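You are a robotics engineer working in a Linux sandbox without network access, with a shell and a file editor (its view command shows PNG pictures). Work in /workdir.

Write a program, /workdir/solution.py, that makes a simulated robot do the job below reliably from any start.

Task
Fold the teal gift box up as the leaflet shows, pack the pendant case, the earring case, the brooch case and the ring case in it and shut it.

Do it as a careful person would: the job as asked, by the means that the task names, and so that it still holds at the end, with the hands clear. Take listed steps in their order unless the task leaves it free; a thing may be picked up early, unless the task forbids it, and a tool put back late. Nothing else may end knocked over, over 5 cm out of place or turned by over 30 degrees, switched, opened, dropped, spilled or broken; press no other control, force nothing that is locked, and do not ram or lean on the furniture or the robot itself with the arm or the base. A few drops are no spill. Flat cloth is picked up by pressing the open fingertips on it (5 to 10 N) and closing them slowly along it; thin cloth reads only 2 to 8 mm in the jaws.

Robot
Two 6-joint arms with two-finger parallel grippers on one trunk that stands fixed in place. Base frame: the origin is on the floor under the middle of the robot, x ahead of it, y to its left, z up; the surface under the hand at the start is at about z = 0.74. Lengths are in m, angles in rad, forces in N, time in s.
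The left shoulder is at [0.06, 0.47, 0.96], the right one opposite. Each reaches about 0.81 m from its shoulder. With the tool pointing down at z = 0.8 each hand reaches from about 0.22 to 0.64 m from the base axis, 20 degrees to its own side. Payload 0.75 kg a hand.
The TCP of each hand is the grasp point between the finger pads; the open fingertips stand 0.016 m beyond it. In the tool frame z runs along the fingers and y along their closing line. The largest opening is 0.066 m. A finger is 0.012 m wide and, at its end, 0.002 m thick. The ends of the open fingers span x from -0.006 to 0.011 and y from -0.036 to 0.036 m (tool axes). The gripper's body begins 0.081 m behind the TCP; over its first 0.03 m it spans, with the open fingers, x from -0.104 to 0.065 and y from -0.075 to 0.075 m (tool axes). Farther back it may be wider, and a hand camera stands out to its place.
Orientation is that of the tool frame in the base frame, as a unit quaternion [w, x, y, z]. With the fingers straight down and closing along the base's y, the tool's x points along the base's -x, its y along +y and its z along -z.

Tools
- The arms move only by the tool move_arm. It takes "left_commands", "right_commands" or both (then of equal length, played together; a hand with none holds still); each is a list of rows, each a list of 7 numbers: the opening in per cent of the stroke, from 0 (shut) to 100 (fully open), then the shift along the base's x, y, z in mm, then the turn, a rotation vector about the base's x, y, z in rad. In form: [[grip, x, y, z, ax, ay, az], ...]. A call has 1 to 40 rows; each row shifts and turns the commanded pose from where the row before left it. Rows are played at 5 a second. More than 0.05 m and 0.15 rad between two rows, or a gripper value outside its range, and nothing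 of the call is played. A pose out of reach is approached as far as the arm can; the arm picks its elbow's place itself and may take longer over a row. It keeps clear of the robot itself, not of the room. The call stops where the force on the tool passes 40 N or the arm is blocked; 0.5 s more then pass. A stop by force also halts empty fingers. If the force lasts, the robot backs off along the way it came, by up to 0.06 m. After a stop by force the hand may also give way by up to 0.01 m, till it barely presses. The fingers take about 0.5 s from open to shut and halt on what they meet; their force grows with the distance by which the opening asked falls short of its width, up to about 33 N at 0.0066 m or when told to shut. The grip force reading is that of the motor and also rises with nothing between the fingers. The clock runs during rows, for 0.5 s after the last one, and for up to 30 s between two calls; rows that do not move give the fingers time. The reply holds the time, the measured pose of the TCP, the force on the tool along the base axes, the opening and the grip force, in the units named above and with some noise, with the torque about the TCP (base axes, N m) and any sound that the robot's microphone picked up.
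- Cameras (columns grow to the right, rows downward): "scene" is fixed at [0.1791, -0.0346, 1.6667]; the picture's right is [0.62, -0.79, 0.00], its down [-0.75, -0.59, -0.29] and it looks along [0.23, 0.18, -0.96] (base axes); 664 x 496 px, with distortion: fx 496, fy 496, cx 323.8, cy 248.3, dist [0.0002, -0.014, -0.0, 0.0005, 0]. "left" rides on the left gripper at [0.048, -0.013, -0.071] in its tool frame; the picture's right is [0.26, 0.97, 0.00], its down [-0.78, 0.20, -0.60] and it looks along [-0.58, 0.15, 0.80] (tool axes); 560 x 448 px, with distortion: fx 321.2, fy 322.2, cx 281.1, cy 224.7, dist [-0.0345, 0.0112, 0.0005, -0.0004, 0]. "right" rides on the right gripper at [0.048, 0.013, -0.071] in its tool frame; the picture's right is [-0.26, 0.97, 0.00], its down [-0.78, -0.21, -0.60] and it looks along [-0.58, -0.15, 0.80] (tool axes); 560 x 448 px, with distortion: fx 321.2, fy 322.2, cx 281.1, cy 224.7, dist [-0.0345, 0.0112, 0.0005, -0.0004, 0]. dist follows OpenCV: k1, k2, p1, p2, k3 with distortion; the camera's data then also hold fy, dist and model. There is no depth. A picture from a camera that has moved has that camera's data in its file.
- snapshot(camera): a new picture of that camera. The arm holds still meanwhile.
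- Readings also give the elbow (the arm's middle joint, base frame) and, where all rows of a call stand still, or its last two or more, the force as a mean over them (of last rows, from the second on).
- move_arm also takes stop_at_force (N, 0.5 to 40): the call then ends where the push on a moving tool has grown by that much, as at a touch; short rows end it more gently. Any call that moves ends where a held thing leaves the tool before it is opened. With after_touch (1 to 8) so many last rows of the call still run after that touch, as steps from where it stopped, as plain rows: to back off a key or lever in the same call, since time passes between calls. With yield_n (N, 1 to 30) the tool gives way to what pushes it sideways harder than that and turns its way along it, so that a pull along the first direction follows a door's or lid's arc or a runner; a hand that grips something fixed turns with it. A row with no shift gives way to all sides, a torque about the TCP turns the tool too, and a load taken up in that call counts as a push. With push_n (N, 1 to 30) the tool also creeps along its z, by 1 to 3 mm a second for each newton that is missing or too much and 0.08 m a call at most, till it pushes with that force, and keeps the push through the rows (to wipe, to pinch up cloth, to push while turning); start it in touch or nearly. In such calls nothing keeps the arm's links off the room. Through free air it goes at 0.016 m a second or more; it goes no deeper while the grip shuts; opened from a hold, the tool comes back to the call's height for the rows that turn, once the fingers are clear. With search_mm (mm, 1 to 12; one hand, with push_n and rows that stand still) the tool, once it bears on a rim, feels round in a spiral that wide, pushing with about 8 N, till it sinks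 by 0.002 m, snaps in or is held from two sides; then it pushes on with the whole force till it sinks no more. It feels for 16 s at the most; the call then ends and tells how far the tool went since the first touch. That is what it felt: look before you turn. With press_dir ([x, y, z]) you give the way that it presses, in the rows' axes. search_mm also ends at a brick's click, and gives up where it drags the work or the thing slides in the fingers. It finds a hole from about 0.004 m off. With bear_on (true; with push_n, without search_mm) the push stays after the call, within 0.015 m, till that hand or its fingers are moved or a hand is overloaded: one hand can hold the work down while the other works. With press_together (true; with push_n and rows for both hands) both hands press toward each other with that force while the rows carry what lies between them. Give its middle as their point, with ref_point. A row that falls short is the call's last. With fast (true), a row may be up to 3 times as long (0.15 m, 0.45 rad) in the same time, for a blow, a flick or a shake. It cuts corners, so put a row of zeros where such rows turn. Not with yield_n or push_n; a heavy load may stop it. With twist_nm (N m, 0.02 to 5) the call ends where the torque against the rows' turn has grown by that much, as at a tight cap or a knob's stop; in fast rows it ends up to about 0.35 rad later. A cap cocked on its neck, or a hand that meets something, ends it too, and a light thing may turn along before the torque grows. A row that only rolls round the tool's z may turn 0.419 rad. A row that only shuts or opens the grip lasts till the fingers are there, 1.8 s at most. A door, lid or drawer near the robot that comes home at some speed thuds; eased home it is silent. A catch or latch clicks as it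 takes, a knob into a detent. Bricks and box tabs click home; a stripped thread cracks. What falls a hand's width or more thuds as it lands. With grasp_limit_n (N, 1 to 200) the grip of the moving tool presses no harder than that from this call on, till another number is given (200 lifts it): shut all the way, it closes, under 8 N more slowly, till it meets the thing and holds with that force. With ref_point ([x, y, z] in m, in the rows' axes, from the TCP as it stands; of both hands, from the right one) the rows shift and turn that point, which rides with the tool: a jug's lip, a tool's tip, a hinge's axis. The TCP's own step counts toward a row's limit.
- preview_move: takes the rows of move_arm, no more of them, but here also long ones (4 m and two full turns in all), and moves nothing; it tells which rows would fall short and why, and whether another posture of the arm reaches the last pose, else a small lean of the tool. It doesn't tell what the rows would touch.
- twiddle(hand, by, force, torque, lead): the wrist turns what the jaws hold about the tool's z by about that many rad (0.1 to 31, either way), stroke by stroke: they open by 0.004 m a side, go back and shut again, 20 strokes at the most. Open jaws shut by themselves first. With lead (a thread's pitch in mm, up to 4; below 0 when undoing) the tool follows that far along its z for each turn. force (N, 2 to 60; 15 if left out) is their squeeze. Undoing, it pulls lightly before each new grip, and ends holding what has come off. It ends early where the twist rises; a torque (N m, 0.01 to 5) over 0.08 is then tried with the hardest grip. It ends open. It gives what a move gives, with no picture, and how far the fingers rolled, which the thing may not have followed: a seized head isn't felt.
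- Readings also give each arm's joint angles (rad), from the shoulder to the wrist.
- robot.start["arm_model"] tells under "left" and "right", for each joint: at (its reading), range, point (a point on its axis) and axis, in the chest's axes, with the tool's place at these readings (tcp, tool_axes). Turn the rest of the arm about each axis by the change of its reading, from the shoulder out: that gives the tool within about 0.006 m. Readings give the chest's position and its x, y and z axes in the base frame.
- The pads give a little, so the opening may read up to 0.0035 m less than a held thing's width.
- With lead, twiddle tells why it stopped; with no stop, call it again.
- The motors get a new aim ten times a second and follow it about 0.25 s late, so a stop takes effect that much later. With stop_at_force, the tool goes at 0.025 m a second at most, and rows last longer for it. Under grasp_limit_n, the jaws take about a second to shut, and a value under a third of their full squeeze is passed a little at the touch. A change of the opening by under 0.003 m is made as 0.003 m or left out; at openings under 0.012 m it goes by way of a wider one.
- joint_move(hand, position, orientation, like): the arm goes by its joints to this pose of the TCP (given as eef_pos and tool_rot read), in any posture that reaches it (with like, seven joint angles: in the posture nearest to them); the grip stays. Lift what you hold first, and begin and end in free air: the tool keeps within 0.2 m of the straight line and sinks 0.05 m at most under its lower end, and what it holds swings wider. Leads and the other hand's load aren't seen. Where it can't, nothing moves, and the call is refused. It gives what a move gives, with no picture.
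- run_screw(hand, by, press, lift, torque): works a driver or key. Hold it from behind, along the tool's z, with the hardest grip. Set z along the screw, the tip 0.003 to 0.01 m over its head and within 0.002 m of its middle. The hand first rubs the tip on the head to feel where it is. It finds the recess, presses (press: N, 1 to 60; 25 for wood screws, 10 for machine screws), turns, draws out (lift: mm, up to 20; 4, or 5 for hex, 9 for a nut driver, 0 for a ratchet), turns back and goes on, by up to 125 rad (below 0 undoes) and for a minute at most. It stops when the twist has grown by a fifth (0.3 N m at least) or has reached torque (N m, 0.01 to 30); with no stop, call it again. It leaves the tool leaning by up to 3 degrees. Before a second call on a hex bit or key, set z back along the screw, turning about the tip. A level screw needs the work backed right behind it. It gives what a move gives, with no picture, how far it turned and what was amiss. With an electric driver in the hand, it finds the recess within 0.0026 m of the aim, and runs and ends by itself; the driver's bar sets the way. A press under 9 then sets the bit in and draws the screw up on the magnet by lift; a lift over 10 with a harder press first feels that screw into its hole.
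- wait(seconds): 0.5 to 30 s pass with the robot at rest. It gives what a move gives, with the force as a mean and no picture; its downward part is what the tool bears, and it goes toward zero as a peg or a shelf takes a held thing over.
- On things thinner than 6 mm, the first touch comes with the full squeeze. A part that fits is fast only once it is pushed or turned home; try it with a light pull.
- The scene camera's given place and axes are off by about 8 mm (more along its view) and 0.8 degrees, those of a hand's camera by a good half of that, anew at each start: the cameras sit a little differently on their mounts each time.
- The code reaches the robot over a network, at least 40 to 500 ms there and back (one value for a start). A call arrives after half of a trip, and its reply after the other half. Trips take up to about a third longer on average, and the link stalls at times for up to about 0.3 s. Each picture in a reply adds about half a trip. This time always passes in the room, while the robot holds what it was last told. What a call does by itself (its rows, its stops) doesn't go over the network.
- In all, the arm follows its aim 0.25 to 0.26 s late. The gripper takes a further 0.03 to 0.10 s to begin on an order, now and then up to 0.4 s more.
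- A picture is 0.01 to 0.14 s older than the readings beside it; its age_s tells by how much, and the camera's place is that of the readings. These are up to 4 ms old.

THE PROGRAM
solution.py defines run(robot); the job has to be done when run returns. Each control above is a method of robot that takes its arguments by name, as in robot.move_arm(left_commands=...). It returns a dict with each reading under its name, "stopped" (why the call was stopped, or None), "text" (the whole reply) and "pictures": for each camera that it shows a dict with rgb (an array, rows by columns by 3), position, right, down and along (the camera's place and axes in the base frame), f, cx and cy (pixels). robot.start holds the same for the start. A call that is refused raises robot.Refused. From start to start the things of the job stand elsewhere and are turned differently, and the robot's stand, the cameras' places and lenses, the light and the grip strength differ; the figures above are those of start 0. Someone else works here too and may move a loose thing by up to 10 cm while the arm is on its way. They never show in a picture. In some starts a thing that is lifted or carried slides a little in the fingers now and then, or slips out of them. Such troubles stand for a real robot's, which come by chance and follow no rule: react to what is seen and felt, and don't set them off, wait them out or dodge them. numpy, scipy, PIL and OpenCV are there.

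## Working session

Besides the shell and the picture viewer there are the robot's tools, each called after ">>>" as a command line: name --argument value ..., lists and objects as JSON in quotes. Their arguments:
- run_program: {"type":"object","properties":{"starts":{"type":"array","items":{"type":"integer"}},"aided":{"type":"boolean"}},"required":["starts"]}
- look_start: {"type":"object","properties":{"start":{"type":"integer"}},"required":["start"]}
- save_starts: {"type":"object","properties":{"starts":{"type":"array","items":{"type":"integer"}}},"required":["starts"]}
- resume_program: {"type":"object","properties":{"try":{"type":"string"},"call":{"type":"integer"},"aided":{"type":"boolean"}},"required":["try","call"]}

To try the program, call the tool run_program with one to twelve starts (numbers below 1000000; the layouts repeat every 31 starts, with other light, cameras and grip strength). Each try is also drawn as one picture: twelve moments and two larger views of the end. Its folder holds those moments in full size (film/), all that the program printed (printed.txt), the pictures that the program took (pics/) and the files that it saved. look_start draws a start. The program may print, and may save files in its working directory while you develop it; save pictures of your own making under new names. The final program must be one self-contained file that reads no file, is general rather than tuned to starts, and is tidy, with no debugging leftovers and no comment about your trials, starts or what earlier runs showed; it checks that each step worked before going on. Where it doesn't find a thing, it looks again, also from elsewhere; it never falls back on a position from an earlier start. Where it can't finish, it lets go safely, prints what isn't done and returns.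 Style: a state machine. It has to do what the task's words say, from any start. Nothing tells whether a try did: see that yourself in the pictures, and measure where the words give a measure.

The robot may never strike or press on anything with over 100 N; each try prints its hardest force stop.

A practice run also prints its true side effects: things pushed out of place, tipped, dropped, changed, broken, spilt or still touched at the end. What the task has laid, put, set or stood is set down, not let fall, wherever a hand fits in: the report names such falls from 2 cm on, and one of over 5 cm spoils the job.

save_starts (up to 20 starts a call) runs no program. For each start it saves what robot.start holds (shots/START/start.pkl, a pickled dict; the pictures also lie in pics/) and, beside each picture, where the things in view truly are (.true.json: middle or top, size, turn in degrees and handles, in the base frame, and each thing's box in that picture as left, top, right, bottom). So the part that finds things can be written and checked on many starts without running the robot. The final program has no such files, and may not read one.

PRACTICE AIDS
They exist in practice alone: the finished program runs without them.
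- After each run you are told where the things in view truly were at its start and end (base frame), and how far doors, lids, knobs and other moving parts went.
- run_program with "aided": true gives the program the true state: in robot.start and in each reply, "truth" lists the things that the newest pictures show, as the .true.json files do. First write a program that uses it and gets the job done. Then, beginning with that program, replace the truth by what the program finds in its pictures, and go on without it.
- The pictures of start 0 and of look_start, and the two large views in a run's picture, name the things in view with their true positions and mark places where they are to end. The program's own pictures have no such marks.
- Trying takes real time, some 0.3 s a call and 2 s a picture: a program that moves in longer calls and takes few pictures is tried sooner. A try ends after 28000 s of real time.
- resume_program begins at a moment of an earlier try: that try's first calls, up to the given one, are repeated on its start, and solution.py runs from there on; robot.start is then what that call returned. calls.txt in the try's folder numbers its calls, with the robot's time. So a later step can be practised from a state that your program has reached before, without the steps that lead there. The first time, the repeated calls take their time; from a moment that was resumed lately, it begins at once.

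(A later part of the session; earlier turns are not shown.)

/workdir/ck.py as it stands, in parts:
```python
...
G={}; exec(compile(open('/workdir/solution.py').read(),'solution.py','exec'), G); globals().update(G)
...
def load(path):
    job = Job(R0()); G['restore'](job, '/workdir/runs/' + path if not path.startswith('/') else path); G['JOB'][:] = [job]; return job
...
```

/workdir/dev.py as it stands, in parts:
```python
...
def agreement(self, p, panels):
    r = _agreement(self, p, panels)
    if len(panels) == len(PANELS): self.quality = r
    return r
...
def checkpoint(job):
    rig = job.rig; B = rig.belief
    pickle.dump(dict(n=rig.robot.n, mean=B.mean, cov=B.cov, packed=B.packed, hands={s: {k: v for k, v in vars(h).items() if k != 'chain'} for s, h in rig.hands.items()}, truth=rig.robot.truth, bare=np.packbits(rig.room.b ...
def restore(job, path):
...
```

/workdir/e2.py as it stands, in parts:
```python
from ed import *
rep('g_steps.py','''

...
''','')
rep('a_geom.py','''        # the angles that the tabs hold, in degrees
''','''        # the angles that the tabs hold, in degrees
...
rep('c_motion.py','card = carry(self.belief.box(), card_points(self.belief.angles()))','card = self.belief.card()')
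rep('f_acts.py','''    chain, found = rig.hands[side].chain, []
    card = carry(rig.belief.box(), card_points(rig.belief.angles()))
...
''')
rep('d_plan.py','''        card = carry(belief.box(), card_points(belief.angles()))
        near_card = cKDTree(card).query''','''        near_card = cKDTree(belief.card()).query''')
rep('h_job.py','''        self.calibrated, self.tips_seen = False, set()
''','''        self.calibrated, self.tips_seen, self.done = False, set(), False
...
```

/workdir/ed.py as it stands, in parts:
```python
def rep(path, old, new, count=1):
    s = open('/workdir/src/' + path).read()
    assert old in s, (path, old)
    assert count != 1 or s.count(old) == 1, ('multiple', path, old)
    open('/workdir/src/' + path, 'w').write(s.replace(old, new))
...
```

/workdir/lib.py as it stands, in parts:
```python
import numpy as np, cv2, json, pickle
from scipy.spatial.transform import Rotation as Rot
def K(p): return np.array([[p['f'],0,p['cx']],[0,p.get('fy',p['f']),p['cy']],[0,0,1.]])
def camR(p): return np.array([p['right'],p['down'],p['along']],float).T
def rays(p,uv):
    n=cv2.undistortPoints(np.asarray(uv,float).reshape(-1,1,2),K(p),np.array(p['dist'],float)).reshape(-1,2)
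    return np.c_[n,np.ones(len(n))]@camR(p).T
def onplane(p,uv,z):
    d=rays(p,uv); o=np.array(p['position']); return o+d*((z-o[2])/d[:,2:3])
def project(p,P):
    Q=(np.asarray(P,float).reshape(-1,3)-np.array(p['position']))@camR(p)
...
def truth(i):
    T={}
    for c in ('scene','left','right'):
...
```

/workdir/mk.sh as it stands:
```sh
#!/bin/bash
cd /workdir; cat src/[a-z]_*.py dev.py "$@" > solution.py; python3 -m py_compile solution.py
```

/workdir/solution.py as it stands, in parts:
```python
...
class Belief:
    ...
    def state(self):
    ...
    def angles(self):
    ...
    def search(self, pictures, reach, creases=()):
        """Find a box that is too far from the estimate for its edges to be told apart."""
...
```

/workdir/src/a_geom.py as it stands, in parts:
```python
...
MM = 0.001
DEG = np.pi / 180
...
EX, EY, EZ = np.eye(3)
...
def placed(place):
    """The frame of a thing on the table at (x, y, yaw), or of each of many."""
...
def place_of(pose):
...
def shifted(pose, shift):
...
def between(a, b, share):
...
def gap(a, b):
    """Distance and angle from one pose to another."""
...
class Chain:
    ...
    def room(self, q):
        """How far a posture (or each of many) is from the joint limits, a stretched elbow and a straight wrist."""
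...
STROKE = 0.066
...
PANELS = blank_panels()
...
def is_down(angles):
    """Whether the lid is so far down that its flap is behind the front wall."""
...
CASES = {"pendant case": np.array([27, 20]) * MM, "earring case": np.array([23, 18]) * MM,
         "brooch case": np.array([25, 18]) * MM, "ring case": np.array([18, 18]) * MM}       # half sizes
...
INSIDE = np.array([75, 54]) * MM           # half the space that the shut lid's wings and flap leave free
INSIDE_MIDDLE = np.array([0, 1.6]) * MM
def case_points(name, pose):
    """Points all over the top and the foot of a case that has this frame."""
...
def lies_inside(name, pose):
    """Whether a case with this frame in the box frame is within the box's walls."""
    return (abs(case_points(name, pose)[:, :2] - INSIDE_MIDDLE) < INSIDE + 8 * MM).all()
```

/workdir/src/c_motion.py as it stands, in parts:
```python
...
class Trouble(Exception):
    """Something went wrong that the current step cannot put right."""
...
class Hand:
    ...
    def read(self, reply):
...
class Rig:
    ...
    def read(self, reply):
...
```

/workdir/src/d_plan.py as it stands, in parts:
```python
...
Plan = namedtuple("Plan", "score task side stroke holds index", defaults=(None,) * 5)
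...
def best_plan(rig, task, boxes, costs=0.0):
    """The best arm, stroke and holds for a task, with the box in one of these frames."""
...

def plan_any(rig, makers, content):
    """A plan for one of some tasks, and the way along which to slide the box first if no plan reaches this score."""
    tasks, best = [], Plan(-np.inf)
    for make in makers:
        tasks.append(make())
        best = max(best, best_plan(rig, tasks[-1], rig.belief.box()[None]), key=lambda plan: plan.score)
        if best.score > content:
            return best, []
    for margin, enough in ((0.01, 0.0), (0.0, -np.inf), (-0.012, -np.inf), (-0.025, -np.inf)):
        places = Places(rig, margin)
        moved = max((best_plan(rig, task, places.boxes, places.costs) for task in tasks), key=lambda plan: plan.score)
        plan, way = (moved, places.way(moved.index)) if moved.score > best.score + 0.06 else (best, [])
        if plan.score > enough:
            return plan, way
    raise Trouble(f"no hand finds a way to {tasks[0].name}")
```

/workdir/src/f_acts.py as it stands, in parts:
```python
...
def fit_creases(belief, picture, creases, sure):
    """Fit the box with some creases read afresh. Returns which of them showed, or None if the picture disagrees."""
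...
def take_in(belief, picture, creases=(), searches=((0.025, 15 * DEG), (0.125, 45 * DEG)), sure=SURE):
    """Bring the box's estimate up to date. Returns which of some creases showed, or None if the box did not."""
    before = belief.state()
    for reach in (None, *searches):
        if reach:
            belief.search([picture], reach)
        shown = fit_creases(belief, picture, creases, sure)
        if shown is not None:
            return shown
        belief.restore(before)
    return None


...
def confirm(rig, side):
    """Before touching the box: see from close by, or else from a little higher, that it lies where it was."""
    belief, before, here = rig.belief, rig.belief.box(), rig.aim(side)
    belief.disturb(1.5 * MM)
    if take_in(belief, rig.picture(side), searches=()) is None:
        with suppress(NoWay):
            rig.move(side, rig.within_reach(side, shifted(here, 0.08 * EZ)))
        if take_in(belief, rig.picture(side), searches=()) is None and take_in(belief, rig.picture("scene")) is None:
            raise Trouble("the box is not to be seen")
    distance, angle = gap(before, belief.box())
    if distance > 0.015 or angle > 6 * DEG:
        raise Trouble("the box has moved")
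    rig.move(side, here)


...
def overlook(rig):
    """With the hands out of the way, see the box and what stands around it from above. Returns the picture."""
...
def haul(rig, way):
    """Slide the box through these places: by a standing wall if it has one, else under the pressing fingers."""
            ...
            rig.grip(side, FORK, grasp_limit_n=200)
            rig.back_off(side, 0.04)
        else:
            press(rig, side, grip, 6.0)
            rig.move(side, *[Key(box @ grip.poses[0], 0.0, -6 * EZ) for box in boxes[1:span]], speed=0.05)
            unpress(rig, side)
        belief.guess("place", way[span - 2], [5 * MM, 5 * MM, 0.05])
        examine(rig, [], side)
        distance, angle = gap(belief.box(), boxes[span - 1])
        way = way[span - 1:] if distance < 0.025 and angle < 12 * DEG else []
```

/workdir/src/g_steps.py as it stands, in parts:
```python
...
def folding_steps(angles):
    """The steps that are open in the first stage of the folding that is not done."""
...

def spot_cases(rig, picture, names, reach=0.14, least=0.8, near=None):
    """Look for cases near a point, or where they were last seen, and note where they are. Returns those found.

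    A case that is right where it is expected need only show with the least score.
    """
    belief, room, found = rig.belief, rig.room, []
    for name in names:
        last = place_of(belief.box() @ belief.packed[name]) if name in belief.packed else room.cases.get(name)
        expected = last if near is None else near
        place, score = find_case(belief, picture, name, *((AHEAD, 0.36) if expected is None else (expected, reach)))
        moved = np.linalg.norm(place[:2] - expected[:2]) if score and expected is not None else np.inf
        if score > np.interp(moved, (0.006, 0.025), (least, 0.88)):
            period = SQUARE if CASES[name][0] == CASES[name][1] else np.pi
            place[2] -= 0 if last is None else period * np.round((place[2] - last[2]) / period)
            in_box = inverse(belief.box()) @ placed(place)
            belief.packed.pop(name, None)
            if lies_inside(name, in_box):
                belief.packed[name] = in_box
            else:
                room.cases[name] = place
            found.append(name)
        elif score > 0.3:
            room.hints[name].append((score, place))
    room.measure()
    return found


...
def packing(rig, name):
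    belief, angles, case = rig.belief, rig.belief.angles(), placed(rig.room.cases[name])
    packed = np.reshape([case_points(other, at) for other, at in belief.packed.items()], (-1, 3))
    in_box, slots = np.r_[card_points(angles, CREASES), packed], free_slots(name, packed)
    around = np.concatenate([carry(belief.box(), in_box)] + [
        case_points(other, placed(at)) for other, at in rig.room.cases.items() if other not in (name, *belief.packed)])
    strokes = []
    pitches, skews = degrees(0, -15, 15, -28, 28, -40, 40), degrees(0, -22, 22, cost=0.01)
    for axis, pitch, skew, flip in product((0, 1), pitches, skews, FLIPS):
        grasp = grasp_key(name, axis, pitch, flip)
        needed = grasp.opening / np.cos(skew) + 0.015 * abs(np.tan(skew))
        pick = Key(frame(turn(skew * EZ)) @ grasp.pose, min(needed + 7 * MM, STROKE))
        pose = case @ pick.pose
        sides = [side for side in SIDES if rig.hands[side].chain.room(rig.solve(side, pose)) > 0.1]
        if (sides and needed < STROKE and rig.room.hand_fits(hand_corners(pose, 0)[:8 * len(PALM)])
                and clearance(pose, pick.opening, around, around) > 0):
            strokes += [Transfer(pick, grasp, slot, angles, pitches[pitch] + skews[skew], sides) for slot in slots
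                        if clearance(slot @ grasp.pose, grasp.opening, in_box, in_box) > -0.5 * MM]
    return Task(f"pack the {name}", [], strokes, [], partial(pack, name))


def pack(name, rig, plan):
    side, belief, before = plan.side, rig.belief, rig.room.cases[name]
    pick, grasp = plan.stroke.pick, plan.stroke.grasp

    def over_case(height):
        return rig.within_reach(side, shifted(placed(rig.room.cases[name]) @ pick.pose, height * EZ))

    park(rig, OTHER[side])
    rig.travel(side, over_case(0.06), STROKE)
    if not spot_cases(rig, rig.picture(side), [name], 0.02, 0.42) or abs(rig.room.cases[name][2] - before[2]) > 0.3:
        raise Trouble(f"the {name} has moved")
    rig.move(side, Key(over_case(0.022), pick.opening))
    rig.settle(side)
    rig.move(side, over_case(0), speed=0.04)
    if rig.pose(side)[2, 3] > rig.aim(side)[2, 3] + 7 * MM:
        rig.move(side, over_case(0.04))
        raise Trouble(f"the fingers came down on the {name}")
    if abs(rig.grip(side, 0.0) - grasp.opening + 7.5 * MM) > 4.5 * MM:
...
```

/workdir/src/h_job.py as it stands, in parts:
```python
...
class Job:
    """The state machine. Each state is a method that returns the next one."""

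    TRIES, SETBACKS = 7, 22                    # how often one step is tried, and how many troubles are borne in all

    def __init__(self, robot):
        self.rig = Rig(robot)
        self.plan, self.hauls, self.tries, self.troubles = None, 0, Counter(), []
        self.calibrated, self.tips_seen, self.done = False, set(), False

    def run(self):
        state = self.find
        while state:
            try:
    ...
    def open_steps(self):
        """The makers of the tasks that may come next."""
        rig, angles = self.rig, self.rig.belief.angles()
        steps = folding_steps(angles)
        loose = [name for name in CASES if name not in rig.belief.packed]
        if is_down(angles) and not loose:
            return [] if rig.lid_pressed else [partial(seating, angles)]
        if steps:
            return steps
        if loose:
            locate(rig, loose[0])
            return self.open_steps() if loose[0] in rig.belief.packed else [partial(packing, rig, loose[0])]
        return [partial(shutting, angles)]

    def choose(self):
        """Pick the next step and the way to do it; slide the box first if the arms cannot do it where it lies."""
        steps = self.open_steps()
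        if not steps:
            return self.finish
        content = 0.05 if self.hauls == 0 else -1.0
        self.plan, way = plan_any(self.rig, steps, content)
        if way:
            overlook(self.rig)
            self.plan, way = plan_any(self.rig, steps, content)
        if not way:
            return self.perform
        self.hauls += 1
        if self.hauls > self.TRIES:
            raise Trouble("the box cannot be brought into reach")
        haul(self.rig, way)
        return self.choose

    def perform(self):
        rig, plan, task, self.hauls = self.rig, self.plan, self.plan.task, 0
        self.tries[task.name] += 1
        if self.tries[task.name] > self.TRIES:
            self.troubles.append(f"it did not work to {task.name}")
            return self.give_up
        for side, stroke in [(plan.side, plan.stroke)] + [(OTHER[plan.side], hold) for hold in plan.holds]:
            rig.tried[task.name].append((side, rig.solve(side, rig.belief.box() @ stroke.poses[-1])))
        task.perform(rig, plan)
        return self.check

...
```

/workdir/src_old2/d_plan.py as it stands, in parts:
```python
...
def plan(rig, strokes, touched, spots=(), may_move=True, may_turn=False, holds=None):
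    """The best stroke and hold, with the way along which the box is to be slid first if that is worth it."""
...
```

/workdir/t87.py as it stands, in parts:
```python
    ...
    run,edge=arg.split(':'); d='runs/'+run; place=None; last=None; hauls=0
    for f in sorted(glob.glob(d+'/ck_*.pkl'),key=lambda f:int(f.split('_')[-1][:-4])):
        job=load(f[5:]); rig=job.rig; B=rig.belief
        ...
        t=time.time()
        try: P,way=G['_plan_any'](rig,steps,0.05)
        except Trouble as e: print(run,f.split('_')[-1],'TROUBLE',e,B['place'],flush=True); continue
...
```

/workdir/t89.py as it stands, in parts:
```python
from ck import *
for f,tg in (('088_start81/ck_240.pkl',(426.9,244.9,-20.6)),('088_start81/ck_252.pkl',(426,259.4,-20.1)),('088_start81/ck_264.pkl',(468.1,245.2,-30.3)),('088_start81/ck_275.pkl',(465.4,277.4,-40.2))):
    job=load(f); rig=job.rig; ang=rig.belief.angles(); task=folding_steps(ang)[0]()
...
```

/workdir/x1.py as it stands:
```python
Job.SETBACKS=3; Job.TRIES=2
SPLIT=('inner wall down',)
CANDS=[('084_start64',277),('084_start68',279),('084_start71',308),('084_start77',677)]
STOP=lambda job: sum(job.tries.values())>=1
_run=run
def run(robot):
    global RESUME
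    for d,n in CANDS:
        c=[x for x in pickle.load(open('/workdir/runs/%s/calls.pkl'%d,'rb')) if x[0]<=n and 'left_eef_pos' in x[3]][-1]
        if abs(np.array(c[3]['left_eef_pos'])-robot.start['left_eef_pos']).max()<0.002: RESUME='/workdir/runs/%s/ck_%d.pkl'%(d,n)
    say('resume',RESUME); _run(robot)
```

View /workdir/m.png

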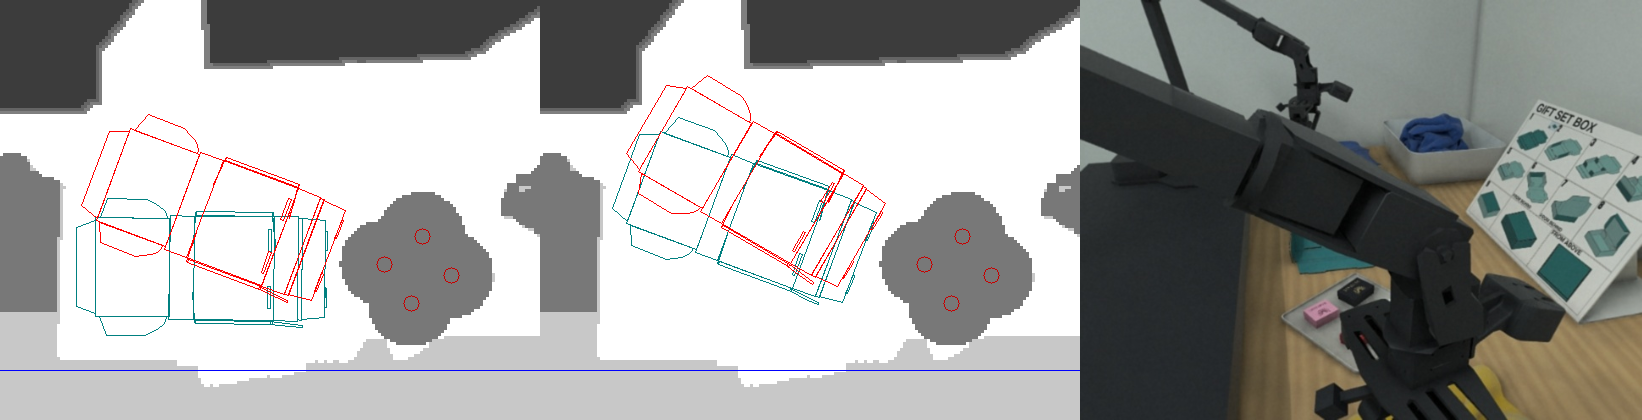

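```bash
cd /workdir; cp -r src src_old7; cat > e1.py <<'EOF'
from ed import *
rep('a_geom.py','''< INSIDE + 8 * MM).all()
''','''< INSIDE + 8 * MM).all()


def is_in_the_way(name, pose):
    """Whether a case in the box lies where the flap or a wing has to come down."""
    x, y = (case_points(name, pose)[:, :2] - INSIDE_MIDDLE).T
    return max(abs(x).max() - INSIDE[0], -y.min() - INSIDE[1]) > 1.5 * MM
''')
rep('g_steps.py','''def spot_cases(rig, picture''','''def case_frame(rig, name):
    """Where a case was last seen, in the box or outside it; None if it has not been seen."""
    if name in rig.belief.packed:
        return rig.belief.box() @ rig.belief.packed[name]
    return placed(rig.room.cases[name]) if name in rig.room.cases else None


def spot_cases(rig, picture''')
rep('g_steps.py','''        last = place_of(belief.box() @ belief.packed[name]) if name in belief.packed else room.cases.get(name)
''','''        last = place_of(case_frame(rig, name)) if name in (*belief.packed, *room.cases) else None
''')
rep('g_steps.py','''    """Where a case was last seen, in the box or outside it; None if it has not been seen."""
    if name in rig.belief.packed:
        return rig.belief.box() @ rig.belief.packed[name]
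    return placed(rig.room.cases[name]) if name in rig.room.cases else None
''','''    """Where a case was last seen, in the box or outside it."""
    return rig.belief.box() @ rig.belief.packed[name] if name in rig.belief.packed else placed(rig.room.cases[name])
''')
rep('g_steps.py','''    belief, angles, case = rig.belief, rig.belief.angles(), placed(rig.room.cases[name])
    packed = np.reshape([case_points(other, at) for other, at in belief.packed.items()], (-1, 3))
''','''    belief, angles, case = rig.belief, rig.belief.angles(), case_frame(rig, name)
    packed = np.reshape([case_points(other, at) for other, at in belief.packed.items() if other != name], (-1, 3))
''')
rep('g_steps.py','''    strokes = []
    pitches, skews''','''    strokes, spare = [], (3 if name in belief.packed else 7) * MM
    pitches, skews''')
rep('g_steps.py','min(needed + 7 * MM, STROKE)','min(needed + spare, STROKE)')
rep('g_steps.py','''def pack(name, rig, plan):
    side, belief, before = plan.side, rig.belief, rig.room.cases[name]
''','''def repacking(rig):
    """Makers of the tasks that set a packed case anew because it is in the lid's way, as far as a hand gets at it."""
    makers = [partial(packing, rig, name) for name, at in rig.belief.packed.items()
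              if is_in_the_way(name, at) and len(rig.tried[f"pack the {name}"]) < 4]
    return [make for make in makers if best_plan(rig, make(), rig.belief.box()[None]).stroke]


def pack(name, rig, plan):
    side, belief, before = plan.side, rig.belief, case_frame(rig, name)
''')
rep('g_steps.py','shifted(placed(rig.room.cases[name]) @ pick.pose, height * EZ)','shifted(case_frame(rig, name) @ pick.pose, height * EZ)')
rep('g_steps.py','abs(rig.room.cases[name][2] - before[2]) > 0.3:','gap(before, case_frame(rig, name))[1] > 0.3:')
rep('h_job.py','''        steps = folding_steps(angles)
        loose = [name for name in CASES if name not in rig.belief.packed]
        if is_down(angles) and not loose:
            return [] if rig.lid_pressed else [partial(seating, angles)]
        if steps:
''','''        loose = [name for name in CASES if name not in rig.belief.packed]
        if is_down(angles) and not loose:
            return [] if rig.lid_pressed else [partial(seating, angles)]
        steps = folding_steps(angles) or repacking(rig)
        if steps:
''')
rep('h_job.py','''        content = 0.05 if self.hauls == 0 else -1.0
        self.plan, way = plan_any(self.rig, steps, content)
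        if way:
            overlook(self.rig)
            self.plan, way = plan_any(self.rig, steps, content)
        if not way:
            return self.perform
        self.hauls += 1
        if self.hauls > self.TRIES:
            raise Trouble("the box cannot be brought into reach")
        haul(self.rig, way)
''','''        self.plan, way = plan_any(self.rig, steps, self.aims)
        if way:
            overlook(self.rig)
            self.plan, way = plan_any(self.rig, steps, self.aims)
        if not way:
            return self.perform
        self.aims.append(placed(way[-1]))
        if len(self.aims) > self.HAULS:
            self.troubles.append("the box cannot be brought into reach")
            return self.give_up
        haul(self.rig, way)
''')
rep('h_job.py','''how many troubles are borne in all
''','''how many troubles are borne in all
    HAULS = 10                                 # how often the box is slid for one step
''')
rep('h_job.py','''        self.plan, self.hauls, self.tries, self.troubles = None, 0, Counter(), []
''','''        self.plan, self.aims, self.tries, self.troubles = None, [], Counter(), []
''')
rep('h_job.py','rig, plan, task, self.hauls = self.rig, self.plan, self.plan.task, 0','rig, plan, task, self.aims = self.rig, self.plan, self.plan.task, []')
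between('d_plan.py','def plan_any(','    for margin, enough in','''def is_near(a, b, distance, angle):
    return (np.array(gap(a, b)) < (distance, angle)).all()


def plan_any(rig, makers, aims):
    """A plan for one of some tasks, and the way along which to slide the box first if that makes it much easier.

    A box that has been slid already stays where it is if it can, and all but at its aim it counts as there.
    """
    tasks, best, box = [], Plan(-np.inf), rig.belief.box()
    here = np.array([box] + [aim for aim in aims if is_near(aim, box, 6 * MM, 2.5 * DEG)])
    for make in makers:
        tasks.append(make())
        best = max(best, best_plan(rig, tasks[-1], here, 0.1 * np.arange(len(here))), key=lambda plan: plan.score)
        if best.score > (-1.0 if aims else 0.05):
            return best, []
''')
rep('f_acts.py','''    before = belief.state()
    for reach in (None, *searches):
        if reach:
            belief.search([picture], reach)
        shown = fit_creases(belief, picture, creases, sure)
        if shown is not None:
''','''    before, box = belief.state(), belief.box()
    for reach in (None, *searches):
        if reach:
            belief.search([picture], reach)
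        shown = fit_creases(belief, picture, creases, sure)
        if shown is not None and (is_near(box, belief.box(), 0.04, 20 * DEG) or belief.agreement(picture, PANELS)[0] > 50):
''')
rep('f_acts.py','''    distance, angle = gap(before, belief.box())
    if distance > 0.015 or angle > 6 * DEG:
''','''    if not is_near(before, belief.box(), 0.015, 6 * DEG):
''')
rep('f_acts.py','''        distance, angle = gap(belief.box(), boxes[span - 1])
        way = way[span - 1:] if distance < 0.025 and angle < 12 * DEG else []''','''        way = way[span - 1:] if is_near(belief.box(), boxes[span - 1], 0.025, 12 * DEG) else []''')
EOF
cat ed.py; python3 e1.py; sed -i 's/, hauls=job.hauls)/)/; s/ job.hauls = c\[.hauls.\];//' dev.py; ./mk.sh x0.py; grep -n "hauls" solution.py; cat src/c_motion.py | sed -n 95,301p
```

```text
def rep(path, old, new, count=1):
    s = open('/workdir/src/' + path).read()
    assert old in s, (path, old)
    assert count != 1 or s.count(old) == 1, ('multiple', path, old)
    open('/workdir/src/' + path, 'w').write(s.replace(old, new))
def between(path, a, b, new):
    s = open('/workdir/src/' + path).read()
    i = s.index(a); j = s.index(b, i) if b else len(s)
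    open('/workdir/src/' + path, 'w').write(s[:i] + new + s[j:])
        self.sounds = ""
        self.holder = self.hold = None         # the hand that bears on the box, and the key with which it does
        self.lid_pressed = False
        self.tried = defaultdict(list)         # for each task, the arms and postures with which it was tried
        self.read(robot.start)

    def read(self, reply):
        self.sounds += str(reply.get("heard") or "")
        for hand in self.hands.values():
            hand.read(reply)

    def pose(self, side):
        return self.belief.tool(side, self.hands[side].q)

    def aim(self, side):
        return self.belief.tool(side, self.hands[side].goal)

    def solve(self, side, pose):
        return self.hands[side].chain.joints(pose, self.belief[side])

    def anchor(self, side):
        """Make the arm's command known, by sending it to where it is."""
        hand = self.hands[side]
        hand.goal, hand.heading, hand.push = hand.q, np.zeros(6), NO_PUSH
        hand.command = hand.chain.pose(hand.goal + hand.lead())
        x, y, z, w = Rotation.from_matrix(hand.command[:3, :3]).as_quat().tolist()
        try:
            self.read(self.robot.joint_move(hand=side, position=hand.command[:3, 3].tolist(), orientation=[w, x, y, z],
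                                            like=np.insert(hand.q, 2, 0).tolist()))
        except self.robot.Refused:             # it touches something, and a stop has left its command where it is
            hand.command = hand.chain.pose(hand.q)

    def play(self, tracks, **options):
        """Play lists of (joints, opening, push), one entry a row. Returns why it was stopped, if it was."""
        tracks = {side: track for side, track in tracks.items() if track}
        length = max(map(len, tracks.values()), default=0)
        if not length:
            return None
        rows = np.reshape([[self.hands[side].row(*track[min(i, len(track) - 1)]) for side, track in tracks.items()]
                           for i in range(length)], (length, len(tracks), 7))
        shifts, turns = (np.linalg.norm(part, axis=2).max(axis=1) for part in (rows[..., 1:4], rows[..., 4:]))
        parts = np.maximum(shifts // 48, turns // 0.145).astype(int) + 1
        rows[..., 1:] /= parts[:, None, None]
        rows = np.repeat(rows, parts, axis=0)
        for first in range(0, len(rows), 40):
            reply = self.robot.move_arm(**{side + "_commands": rows[first:first + 40, i].tolist()
                                           for i, side in enumerate(tracks)}, **options)
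            self.read(reply)
            if reply["stopped"] or "out of reach" in reply["text"]:
                for side in SIDES:
                    if side in tracks or f"({side} hand)" in str(reply["stopped"]):
                        self.anchor(side)
                left = re.search(r"row (\d+) \((\w+) hand\): the held thing left", reply["stopped"] or "")
                if left and left[2] in tracks and tracks[left[2]][-1][1] > 0:        # open fingers only brushed it
                    done = np.searchsorted(np.cumsum(parts), first + int(left[1]), side="right")
                    return self.play({side: track[min(done, len(track) - 1):] for side, track in tracks.items()}, **options)
                return reply["stopped"] or "out of reach"
        return None

    def track(self, side, waypoints, speed=0.12, start=None):
        """Rows along straight lines through poses or keys."""
        hand, step, rows = self.hands[side], min(0.2 * speed, self.ROW_SHIFT), []
        last = start or Key(self.aim(side), hand.opening, hand.push)
        for waypoint in waypoints:
            key = waypoint if isinstance(waypoint, Key) else Key(waypoint, last.opening)
            distance, angle = gap(last.pose, key.pose)
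            count = int(np.ceil(max(distance / step, angle / min(8 * step, self.ROW_TURN), key.opening != last.opening,
                                    np.linalg.norm(key.push - last.push) / 3) - 1e-3))
            for share in np.arange(1, count + 1) / max(count, 1):
                q = self.solve(side, between(last.pose, key.pose, share))
                if not hand.chain.allows(q, 0.0):
                    raise NoWay(f"the {side} hand cannot reach {key.pose[:3, 3].round(3)}")
                rows.append((q, last.opening + share * (key.opening - last.opening),
                             last.push + share * (key.push - last.push)))
            last = key
        return rows

    def move_both(self, waypoints, speed):
        """Take each hand through its waypoints, so that they start and arrive together."""
        tracks = {side: self.track(side, points, speed) for side, points in waypoints.items()}
        length = max(1, *map(len, tracks.values()))
        for side, track in tracks.items():
            hand = self.hands[side]
            rows = np.array([np.r_[row] for row in [(hand.goal, hand.opening, hand.push)] + track])
            at = np.linspace(0, len(track), length + 1)[1:]
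            rows = np.array([np.interp(at, np.arange(len(rows)), column) for column in rows.T]).T
            tracks[side] = [(row[:6], row[6], row[7:]) for row in rows]
        return self.play(tracks)

    def move(self, side, *waypoints, speed=0.12, **options):
        return self.play({side: self.track(side, waypoints, speed)}, **options)

    def glide(self, side, start, end):
        """Joints along a straight line between two poses, the hand spinning the way that its wrist allows."""
        (lean_a, spin_a), (lean_b, spin_b) = lean_and_spin(start), lean_and_spin(end)
        for spin in sorted(wrap(spin_b - spin_a) + np.array([0, -2, 2]) * np.pi, key=abs):
            angle = np.hypot(spin, np.linalg.norm(lean_b - lean_a))
            count = int(max(gap(start, end)[0] / self.ROW_SHIFT, angle / self.ROW_TURN)) + 1
            path = [self.solve(side, frame(turn(lean_a + share * (lean_b - lean_a)) @ turn((spin_a + share * spin) * EZ)
                                           @ DOWN, start[:3, 3] + share * (end - start)[:3, 3]))
                    for share in np.linspace(0, 1, count + 1)]
            if self.hands[side].chain.allows(np.array(path[1:])) and abs(np.diff(path, axis=0)).max() < 0.6:
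                return path[1:]
        return None

    def swivel(self, side, start, end):
        """Joints from one pose to another, each turning evenly and the shoulder lifting the hand where it would sink."""
        first, last = self.solve(side, start), self.solve(side, end)
        floor = min(hand_corners(pose, STROKE)[:, 2].min() for pose in (start, end)) - 0.01
        shares = np.linspace(0, 1, int(np.nan_to_num(abs(last - first).sum()) / 0.12) + 3)[1:, None]
        for lift in (0, 0.15, 0.3, 0.5):
            path = first + shares * (last - first) - lift * np.sin(np.pi * shares) * np.eye(6)[1]
            corners = np.array([hand_corners(self.belief.tool(side, q), STROKE) for q in np.nan_to_num(path)])
            if self.hands[side].chain.allows(path) and corners[..., 2].min() > floor and self.room.hand_fits(corners).all():
                return list(path)
        return None

    def within_reach(self, side, pose):
        """The pose, drawn toward the shoulder if the arm would be stretched for it."""
        chain = self.hands[side].chain
        out = pose[:3, 3] - chain.HAND * pose[:3, 2] - chain.shoulder
        share = np.sqrt(max(chain.REACH ** 2 - out[2] ** 2, 0.01)) / np.hypot(*out[:2])
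        return shifted(pose, min(share - 1, 0) * out * (1, 1, 0))

    def back_off(self, side, distance, opening=None):
        """Take any push off the fingers and draw them back along their own line."""
        pose, opening = self.aim(side), self.hands[side].opening if opening is None else opening
        self.move(side, Key(pose, opening), self.within_reach(side, shifted(pose, -distance * pose[:3, 2])))

    def rise(self, side):
        """Raise an arm at the shoulder and draw its elbow in, which it can do from any posture."""
        hand = self.hands[side]
        easy = np.clip(hand.goal, Chain.EASY + 0.05, Chain.HIGH - 0.05) - (0, 0.18, 0, 0, 0, 0)
        easy[1] -= (easy[2] - hand.goal[2]) / 2
        self.play({side: [(q, hand.opening) for q in np.linspace(hand.goal, easy, 9)[1:]]})

    def crossing(self, side, start, end, margin):
        """Two poses over these, so high that the hand passes over all that lies between them."""
        way = np.linspace(start[:3, 3], end[:3, 3], 20)
        card = self.belief.card()
        top = max(card[cdist(card[:, :2], way[:, :2]).min(axis=1) < 0.1, 2].max(initial=0),
                  TABLE_Z + max(0.042, self.room.at(self.room.heights, way).max()))
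        droop = max(pose[2, 3] - hand_corners(pose, STROKE)[:, 2].min() for pose in (start, end))
        return [self.within_reach(side, shifted(pose, max(0, top + droop + margin - pose[2, 3]) * EZ))
                for pose in (start, end)]

    def balls(self, side, q, opening):
        """A hand and its forearm as balls."""
        elbow, wrist = self.hands[side].chain.links(q)[2][2:4]
        return np.r_[hand_balls(self.belief.tool(side, q), opening), np.c_[np.linspace(wrist, elbow, 6)[1:], [0.04] * 5]]

    def route(self, side, pose, opening=None, margin=0.025):
        """Rows that rise, cross over, keeping away from the other hand, and come down to a pose."""
        hand, other = self.hands[side], self.hands[OTHER[side]]
        opening, hand.trims = hand.opening if opening is None else opening, np.zeros((2, 6))
        start, end = self.crossing(side, self.aim(side), pose, margin)
        middle, balls = between(start, end, 0.5), self.balls(other.side, other.goal, other.opening)
        away = unit((hand_balls(middle, 0).mean(axis=0) - balls[:-5].mean(axis=0))[:3] * (1, 1, 0)) + 0.4 * EZ
        ways = [[]] + [[self.within_reach(side, shifted(p, out * away)) for p in (start, end)] for out in (0.05, 0.1)]
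        found = []
        for stops, leg in [*product(ways, [self.glide]), *product(ways + [[parking(side)]], [self.swivel])]:
            legs = [leg(side, a, b) for a, b in zip([start] + stops, stops + [end])]
            if None not in legs:
                path = sum(legs, [])
                found.append((min(balls_apart(self.balls(side, q, opening), balls) for q in path), path))
                if found[-1][0] > 0.005:
                    break
        if not found:
            raise NoWay(f"the {side} hand finds no way to {pose[:3, 3].round(3)}")
        return (self.track(side, [start]) + [(q, opening) for q in max(found, key=lambda way: way[0])[1]]
                + self.track(side, [pose], start=Key(end, opening)))

    def travel(self, side, pose, opening=None, **way):
        stopped = self.play({side: self.route(side, pose, opening, **way)})
        if stopped:
            raise Trouble(f"the {side} arm was stopped on its way: {stopped}")

    def settle(self, side, tolerance=0.7 * MM, tries=3):
        """In free air: correct what friction has left between the tool and its aim."""
        hand = self.hands[side]
        for _ in range(tries):
            if gap(self.pose(side), self.aim(side))[0] < tolerance or np.linalg.norm(hand.force) > 12:
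                break
            hand.learn()
            self.play({side: [(hand.goal, hand.opening)]})

    def bear(self, side, force):
        """Of a hand that pushes down: change its push until the force reads as much."""
        hand = self.hands[side]
        for _ in range(2):
            lack = np.clip(force - hand.force[2], -8, 8)
            if not -5 < lack < 3:
                self.move(side, Key(self.aim(side), hand.opening, hand.push - lack * EZ))

    def grip(self, side, opening, **options):
        """Move the fingers alone. Returns the width they come to."""
        hand = self.hands[side]
        self.play({side: [(hand.goal, opening, hand.push)]}, **options)
        return hand.width

    def wait(self, seconds):
        self.read(self.robot.wait(seconds=seconds))

    def picture(self, camera, reply=None):
        reply = reply or self.robot.snapshot(camera=camera)
        return Picture(camera, reply["pictures"][camera], {side: hand.q for side, hand in self.hands.items()},
                       {side: hand.width for side, hand in self.hands.items()})
```

```bash
cd /workdir; ls runs/088_start69/ck_* | tr '\n' ' '; cat > t91.py <<'EOF'
from ck import *
import glob
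for f in ['088_start69/ck_580.pkl','088_start69/ck_604.pkl']+sorted(glob.glob('/workdir/runs/088_start69/ck_6[5-9]*.pkl')):
    job=load(f); rig=job.rig; t=time.time()
    print(f,{n:((at[:2,3]*1000).round(),is_in_the_way(n,at)) for n,at in rig.belief.packed.items()})
    m=repacking(rig); print(len(m),time.time()-t)
    if m:
        P,way=G['_plan_any'](rig,m,[]); print(P.score,P.side,len(P.task.strokes),P.stroke.slot[:2,3]*1000,P.stroke.pick.opening,way)
job=load('088_start81/ck_252.pkl'); rig=job.rig
P,way=G['_plan_any'](rig,folding_steps(rig.belief.angles()),[placed(np.array([.4269,.2449,-20.6*DEG]))]); print(P.score,P.side,way)
# how near to the limit were the packed cases in the last batch
for d in sorted(glob.glob('/workdir/runs/088_start*')):
    fs=sorted(glob.glob(d+'/ck_*.pkl'),key=lambda s:int(s.split('_')[-1][:-4])); c=pickle.load(open(fs[-1],'rb')); out=[]
    for n,at in c['packed'].items():
        x,y=(case_points(n,at)[:,:2]-INSIDE_MIDDLE).T; out.append((round((abs(x).max()-INSIDE[0])*1000),round((-y.min()-INSIDE[1])*1000)))
    print(d[-8:],out)
EOF
timeout 280 python3 t91.py
```

```text
runs/088_start69/ck_104.pkl runs/088_start69/ck_121.pkl runs/088_start69/ck_139.pkl runs/088_start69/ck_159.pkl runs/088_start69/ck_179.pkl runs/088_start69/ck_191.pkl runs/088_start69/ck_212.pkl runs/088_start69/ck_224.pkl runs/088_start69/ck_245.pkl runs/088_start69/ck_269.pkl runs/088_start69/ck_289.pkl runs/088_start69/ck_305.pkl runs/088_start69/ck_316.pkl runs/088_start69/ck_32.pkl runs/088_start69/ck_360.pkl runs/088_start69/ck_371.pkl runs/088_start69/ck_396.pkl runs/088_start69/ck_415.pkl runs/088_start69/ck_435.pkl runs/088_start69/ck_447.pkl runs/088_start69/ck_468.pkl runs/088_start69/ck_488.pkl runs/088_start69/ck_499.pkl runs/088_start69/ck_517.pkl runs/088_start69/ck_528.pkl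 runs/088_start69/ck_555.pkl runs/088_start69/ck_57.pkl runs/088_start69/ck_580.pkl runs/088_start69/ck_604.pkl runs/088_start69/ck_617.pkl runs/088_start69/ck_642.pkl runs/088_start69/ck_670.pkl runs/088_start69/ck_709.pkl runs/088_start69/ck_79.pkl 088_start69/ck_580.pkl {'pendant case': (array([ 37., -37.]), np.True_)}
1 0.1305687427520752
0.4 left 16 [-34.   25.1] 0.063 []
088_start69/ck_604.pkl {'pendant case': (array([ 37., -37.]), np.True_), 'earring case': (array([27., 25.]), np.False_)}
1 0.10993838310241699
0.4 left 18 [-38.   25.1] 0.063 []
/workdir/runs/088_start69/ck_670.pkl {'ring case': (array([-30.,  28.]), np.False_), 'brooch case': (array([-33., -24.]), np.False_), 'earring case': (array([28., 26.]), np.False_), 'pendant case': (array([ 36., -37.]), np.True_)}
1 0.10049271583557129
0.4 left 10 [ 34.  -21.9] 0.063 []
0.17661157273343828 left []
start101 [(-28, -55), (-19, -57), (-24, -6), (-16, -4)]
start121 [(-25, -59), (-19, -57), (-22, -3), (-10, -8)]
_start39 [(-29, -56), (-19, -54), (-23, -10), (-13, -4)]
_start41 [(-31, -57), (-17, -6), (-18, -56), (-10, 2)]
_start42 [(-29, -55), (-11, -10), (-21, -50), (-14, -6)]
_start43 [(-29, -53), (-20, -58), (-18, -9), (-17, -7)]
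_start60 [(-29, -54), (-17, -9), (-17, -65), (-11, -14)]
_start63 [(-30, -63), (-12, -11), (-20, -59), (-19, -10)]
_start69 [(-27, -63), (-17, -10), (-24, -60), (-11, 5)]
_start81 []
_start90 [(-36, -55), (-14, -60), (-22, 1), (-7, -2)]
_start96 [(-30, -10), (-16, -60), (-20, -8), (-12, -54)]
```

```bash
cd /workdir; echo "RESUME='/workdir/runs/088_start69/ck_670.pkl'; Job.SETBACKS=4; Job.TRIES=5" > x1.py; ./mk.sh x1.py; tail -3 runs/088_start69/calls.txt; sed -n '668,672p' runs/088_start69/calls.txt | cut -c1-120
```

```text
708 1567.1 s move_arm
709 1567.3 s snapshot
710 1574.2 s move_arm
668 1489.5 s snapshot
669 1492.5 s move_arm
670 1492.7 s snapshot
671 1497.2 s move_arm
672 1501.7 s move_arm
```

>>> resume_program --try "088_start69" --call 670 --aided true

```text
start 69: the program ran to its end; ended at 1627 s after 68 calls; force stops 1, the hardest at 40 N; side effects: none; picture: runs/089_start69/film.png
truly, at the start (base frame, m): teal gift box middle [0.387, 0.136, 0.741], turned -75.0 degrees; pendant case middle [0.421, -0.134, 0.752], turned 131.0 degrees; teal gift box inside top [0.389, 0.137, 0.743], turned -75.0 degrees; earring case middle [0.371, -0.068, 0.752], turned 121.0 degrees; brooch case middle [0.357, -0.182, 0.752], turned 124.0 degrees; ring case middle [0.308, -0.117, 0.752], turned 135.0 degrees; teal gift box front wall middle [0.304, 0.114, 0.741], turned to -0.0 degrees (shut 90.0, open 0.0); teal gift box wall top middle [0.281, 0.108, 0.741], turned to -0.0 degrees (shut 90.0, open 0.0); teal gift box inner wall middle [0.259, 0.102, 0.741], turned to 0.0 degrees (shut 90.0, open 0.0); teal gift box right front ear middle [0.33, 0.011, 0.741], turned to -0.0 degrees (shut 90.0, open 0.0); teal gift box right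 side middle [0.415, 0.033, 0.741], turned to 0.0 degrees (shut 90.0, open 0.0); teal gift box left front ear middle [0.275, 0.216, 0.741], turned to -0.0 degrees (shut 90.0, open 0.0); teal gift box left side middle [0.36, 0.239, 0.741], turned to 0.0 degrees (shut 90.0, open 0.0); teal gift box back wall middle [0.471, 0.159, 0.741], turned to -0.0 degrees (shut 90.0, open 0.0); order tray middle [0.365, -0.126, 0.744], turned 127.0 degrees; teal gift box right back ear middle [0.498, 0.056, 0.741], turned to 0.0 degrees (shut 90.0, open 0.0)
truly, at the end (base frame, m): teal gift box middle [0.305, 0.101, 0.741], turned 4.0 degrees; teal gift box inside top [0.305, 0.103, 0.743], turned 4.0 degrees; polishing cloth middle [0.458, -0.397, 0.756], its own corners [[0.374, -0.363, 0.741], [0.354, -0.445, 0.742], [0.524, -0.395, 0.741], [0.495, -0.272, 0.741]], 32% lying open; folded work t-shirt middle [0.422, 0.591, 0.769], turned -89.0 degrees; folded work t-shirt middle [0.428, 0.583, 0.749], turned -91.0 degrees; teal gift box back wall middle [0.301, 0.169, 0.762], turned to 86.9 degrees (shut 90.0, open 0.0); teal gift box left back ear middle [0.238, 0.161, 0.762], turned to 89.2 degrees (shut 90.0, open 0.0); order tray middle [0.365, -0.127, 0.744], turned 127.0 degrees; teal gift box lid middle [0.305, 0.109, 0.781], turned to 93.5 degrees (shut 90.0, open 0.0); teal gift box right lid wing middle [0.384, 0.111, 0.767], turned to 99.9 degrees (shut 90.0, open 0.0); teal gift box right side middle [0.392, 0.107, 0.762], turned to 90.3 degrees (shut 90.0, open 0.0); teal gift box left lid wing middle [0.225, 0.101, 0.766], turned to 95.9 degrees (shut 90.0, open 0.0); teal gift box left side middle [0.219, 0.096, 0.762], turned to 89.2 degrees (shut 90.0, open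 0.0); teal gift box lid flap middle [0.309, 0.046, 0.765], turned to 85.9 degrees (shut 90.0, open 0.0); teal gift box wall top middle [0.309, 0.038, 0.782], turned to 83.0 degrees (shut 90.0, open 0.0); teal gift box inner wall middle [0.309, 0.042, 0.763], turned to 95.9 degrees (shut 90.0, open 0.0)
truly, parts that move: teal gift box front wall turns from 90 (shut) to 0 (open) degrees: -0 at the start, -1.7 to 90.7 on the way, 89.3 at the end; teal gift box wall top turns from 90 (shut) to 0 (open) degrees: -0 at the start, -0.2 to 83.4 on the way, 83 at the end; teal gift box inner wall turns from 90 (shut) to 0 (open) degrees: 0 at the start, -1.1 to 122.7 on the way, 95.9 at the end; teal gift box right front ear turns from 90 (shut) to 0 (open) degrees: -0 at the start, -20 to 147.2 on the way, 89.5 at the end; teal gift box right side turns from 90 (shut) to 0 (open) degrees: 0 at the start, 0 to 143.2 on the way, 90.3 at the end; teal gift box left front ear turns from 90 (shut) to 0 (open) degrees: -0 at the start, -5.7 to 153.2 on the way, 89.5 at the end; teal gift box left side turns from 90 (shut) to 0 (open) degrees: 0 at the start, 0 to 138.6 on the way, 89.2 at the end; teal gift box back wall turns from 90 (shut) to 0 (open) degrees: -0 at the start, -0.4 to 90.6 on the way, 86.9 at the end
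The box is folded, packed and shut.
```

```bash
cd /workdir; cut -c1-210 runs/089_start69/log.txt | head -40; python3 t81.py 089_start69
```

```text
670 == choose edge=205 t=1493 cpu=1 wall=08:57:52
670 PLAN 0s pack the pendant case left 0.40 [] []  
672  case l pend 1.00 [353.7  58.5   4.1] ([0.345, 0.058, 0.751], -176.0, 0)
678   grip  l [ 40 -36   9] miss [ 0.4  0.7 -1.2] F [ 1 -2 11] w 51.9 | T 308 92 741 y4 t0 
680  look l FAIL 6/6 B 312 93 y3.7   | T 308 92 741 y4 t0  
682  look l FAIL 8/15 B 312 93 y3.7   | T 308 92 741 y4 t0  
683  look s ok 56/74 B 314 94 y4.7   | T 308 92 741 y4 t0  
685   f [] l [ 33 -21  61] miss [-1.   1.4  1. ] F [-1  1  1] w 51.9 | T 308 92 741 y4 t0 
689   f [] l [ 30 -20   9] miss [-3.5  2.  -0.9] F [ 1 -2  9] w 51.9 | T 307 101 741 y5 t0 
691   grip  l [ 30 -19   9] miss [-3.9  3.  -1.2] F [-2  3  0] w 60.1 | T 307 101 741 y5 t0 
692   f [] l [ 33 -23  63] miss [-0.5 -0.7  2.6] F [-1  1 -3] w 60.1 | T 307 101 741 y5 t0 
694  look l ok 82/92 B 313 101 y4.9   | T 307 101 741 y5 t0  
694  case l ring 1.00 [280.7 125.2  95.4] ([0.275, 0.125, 0.751], 5.0, 0)
694  case l broo 1.00 [281.7  72.9   4.2] ([0.276, 0.072, 0.751], 5.0, 0)
694  case l earr 0.41 [334.7 111.7  99.2] ([0.334, 0.11, 0.761], -176.0, 90)
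694  case l pend 0.00 None ([0.338, 0.082, 0.751], 5.0, 0)
696  look l ok 82/83 B 313 101 y4.9   | T 307 101 741 y5 t0  
696  case l earr 0.46 [344.2 106.6   3. ] ([0.334, 0.11, 0.761], -176.0, 90)
696  case l pend 0.29 [352.   80.   86.5] ([0.338, 0.082, 0.751], 5.0, 0)
699  look r ok 141/161 B 313 101 y5.0   | T 307 101 741 y5 t0  
699  case r earr 0.70 [336.5 115.8   9.6] ([0.334, 0.11, 0.761], -176.0, 90)
699  case r pend 0.83 [345.9  81.3   5.3] ([0.338, 0.082, 0.751], 5.0, 0)
699 == choose edge=205 t=1546 cpu=3 wall=08:58:37
699 PLAN 0s shut the lid left 0.34 [0.0, 0.489, 0.262, 1.0] [([-3, -64, 54], [0.0, 0.803, 0.0, 1.0])]  
701  look r ok 83/110 B 314 100 y4.9   | T 307 101 741 y5 t0 bk 27 lid -2? flap 60 Lw 96? Rw 100? 
708   f [1, 28, 60] r [ -7 -52  41] miss [ 0.4  0.4 -2.3] F [ 0 -1 19] w 0.0 | T 307 101 741 y5 t0 bk 27 lid -2? flap 60 Lw 96? Rw 100?
709   bear 22.0 r [ -7 -52  41] miss [ 0.4  0.8 -2.4] F [-1 -1 20] w 0.0 | T 307 101 741 y5 t0 bk 27 lid -2? flap 60 Lw 96? Rw 100?
711   f [50, 90, 60] l [ 0 51 71] miss [-0.3  1.1  2.5] F [-2  4  4] w 63.2 | T 307 100 741 y5 t0 bk 91 lid 46 flap 60 Lw 96 Rw 100
712   f r [ -9 -95  75] miss [-2.3 -2.6 -3.8] F [ 4  4 -3] w 0.0 | T 306 97 741 y4 t0 bk 91 lid 45 flap 60 Lw 96 Rw 100
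713   f [66, 90, 60] l [-1 42 56] miss [-1.2  1.4  2.3] F [-2  3  5] w 63.2 | T 306 97 741 y4 t0 bk 91 lid 61 flap 60 Lw 96 Rw 100
714  look r ok 41/42 B 314 98 y4.2   | T 306 97 741 y4 t0 bk 91 lid 61 flap 60 Lw 96 Rw 100 
715   f r [ -1 -64  95] miss [-0.9 -1.8 -0.7] F [-4 -4  1] w 0.0 | T 306 97 741 y4 t0 bk 91 lid 62 flap 60 Lw 96 Rw 100
719   both r [ -1 -59  91] miss [-0.5 -0.2  0.4] F [-4 -6  3] w 0.0 | T 307 97 741 y4 t0 bk 90 lid 62 flap 60 Lw 96 Rw 100
720   both r [ -1 -57  87] miss [-0.5 -0.3  0.1] F [-4 -6  3] w 0.0 | T 307 97 741 y4 t0 bk 90 lid 65 flap 69 Lw 96 Rw 100
721   both r [ -2 -55  84] miss [-1.6  0.2  0.6] F [-3 -5  3] w 0.0 | T 306 100 741 y4 t0 bk 89 lid 66 flap 70 Lw 96 Rw 100
722   both r [ -1 -52  81] miss [-1.4  0.7  1. ] F [-3 -7  3] w 0.0 | T 306 100 741 y4 t0 bk 87 lid 69 flap 77 Lw 96 Rw 100
723   both r [ -1 -49  80] miss [-1.4  1.3  2.4] F [-3 -9  2] w 0.0 | T 306 101 741 y4 t0 bk 87 lid 69 flap 90 Lw 96 Rw 100
724   both r [ -1 -47  79] miss [-1.   1.2  3.6] F [-3 -9  3] w 0.0 | T 305 101 741 y4 t0 bk 86 lid 69 flap 99 Lw 96 Rw 100
725   both r [ -3 -49  50] miss [-2.6  2.6  2.1] F [ 0 -2  2] w 0.0 | T 305 101 742 y4 t1 bk 89 lid 75 flap 109 Lw 96 Rw 100
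726   both r [ -4 -52  45] miss [-3.5  0.5 -3.4] F [ 1 -3 -1] w 0.0 | T 306 101 741 y4 t0 bk 91 lid 80 flap 110 Lw 96? Rw 100
089_start69 671 pendant case [ 37. -37.] 0 751
089_start69 671 earring case [28. 26.] 1 751
089_start69 671 brooch case [-34. -24.] 179 751
089_start69 671 ring case [-30.  29.] 0 751
089_start69 689 pendant case [ 30. -23.] 0 752
089_start69 728 brooch case [-33. -27.] 179 751
```

```bash
cd /workdir; cat src/[a-z]_*.py > /tmp/final.py; python3 -m pyflakes /tmp/final.py 2>&1 | head; awk 'length>125{print FILENAME":"FNR": "length}' /tmp/final.py; python3 - <<'EOF'
import ast,re,collections
s=open('/tmp/final.py').read(); t=ast.parse(s)
words=collections.Counter(re.findall(r'[A-Za-z_]\w*',s))
for n in ast.walk(t):
    names=[]
    if isinstance(n,(ast.FunctionDef,ast.ClassDef)): names=[n.name]
    elif isinstance(n,ast.Name) and isinstance(n.ctx,ast.Store): names=[n.id]
    elif isinstance(n,ast.Attribute) and isinstance(n.ctx,ast.Store): names=[n.attr]
    elif isinstance(n,(ast.Import,ast.ImportFrom)): names=[a.asname or a.name for a in n.names]
    for x in names:
        if words[x]<2: print('unused',x,n.lineno)
EOF
sed -n 1,40p /tmp/final.py; grep -n "#" /tmp/final.py | grep -i "start\b\|trial\|run \|earlier\|tried" 
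```

```text
python3.13: No module named pyflakes
unused __getitem__ 454
import re
from collections import Counter, defaultdict, namedtuple
from contextlib import suppress
from functools import partial
from itertools import combinations, islice, product

import cv2
import numpy as np
from scipy.ndimage import binary_dilation, map_coordinates
from scipy.spatial import ConvexHull, cKDTree
from scipy.spatial.distance import cdist
from scipy.spatial.transform import Rotation

MM = 0.001
DEG = np.pi / 180
TABLE_Z = 0.74
EX, EY, EZ = np.eye(3)
DOWN = np.diag([-1.0, 1.0, -1.0])          # fingers straight down, closing along y


# ---------------------------------------------------------------- rigid frames

def unit(v):
    v = np.asarray(v, float)
    return v / np.linalg.norm(v, axis=-1, keepdims=True)


def radial(angle):
    return np.array([np.cos(angle), np.sin(angle), 0.0])


def turn(rotvec):
    return cv2.Rodrigues(np.asarray(rotvec, float))[0]


def rotvec_of(rot):
    return Rotation.from_matrix(rot).as_rotvec()


def frame(rot=None, pos=(0, 0, 0)):
929:        self.tried = defaultdict(list)         # for each task, the arms and postures with which it was tried
2554:    TRIES, SETBACKS = 7, 22                    # how often one step is tried, and how many troubles are borne in all
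```

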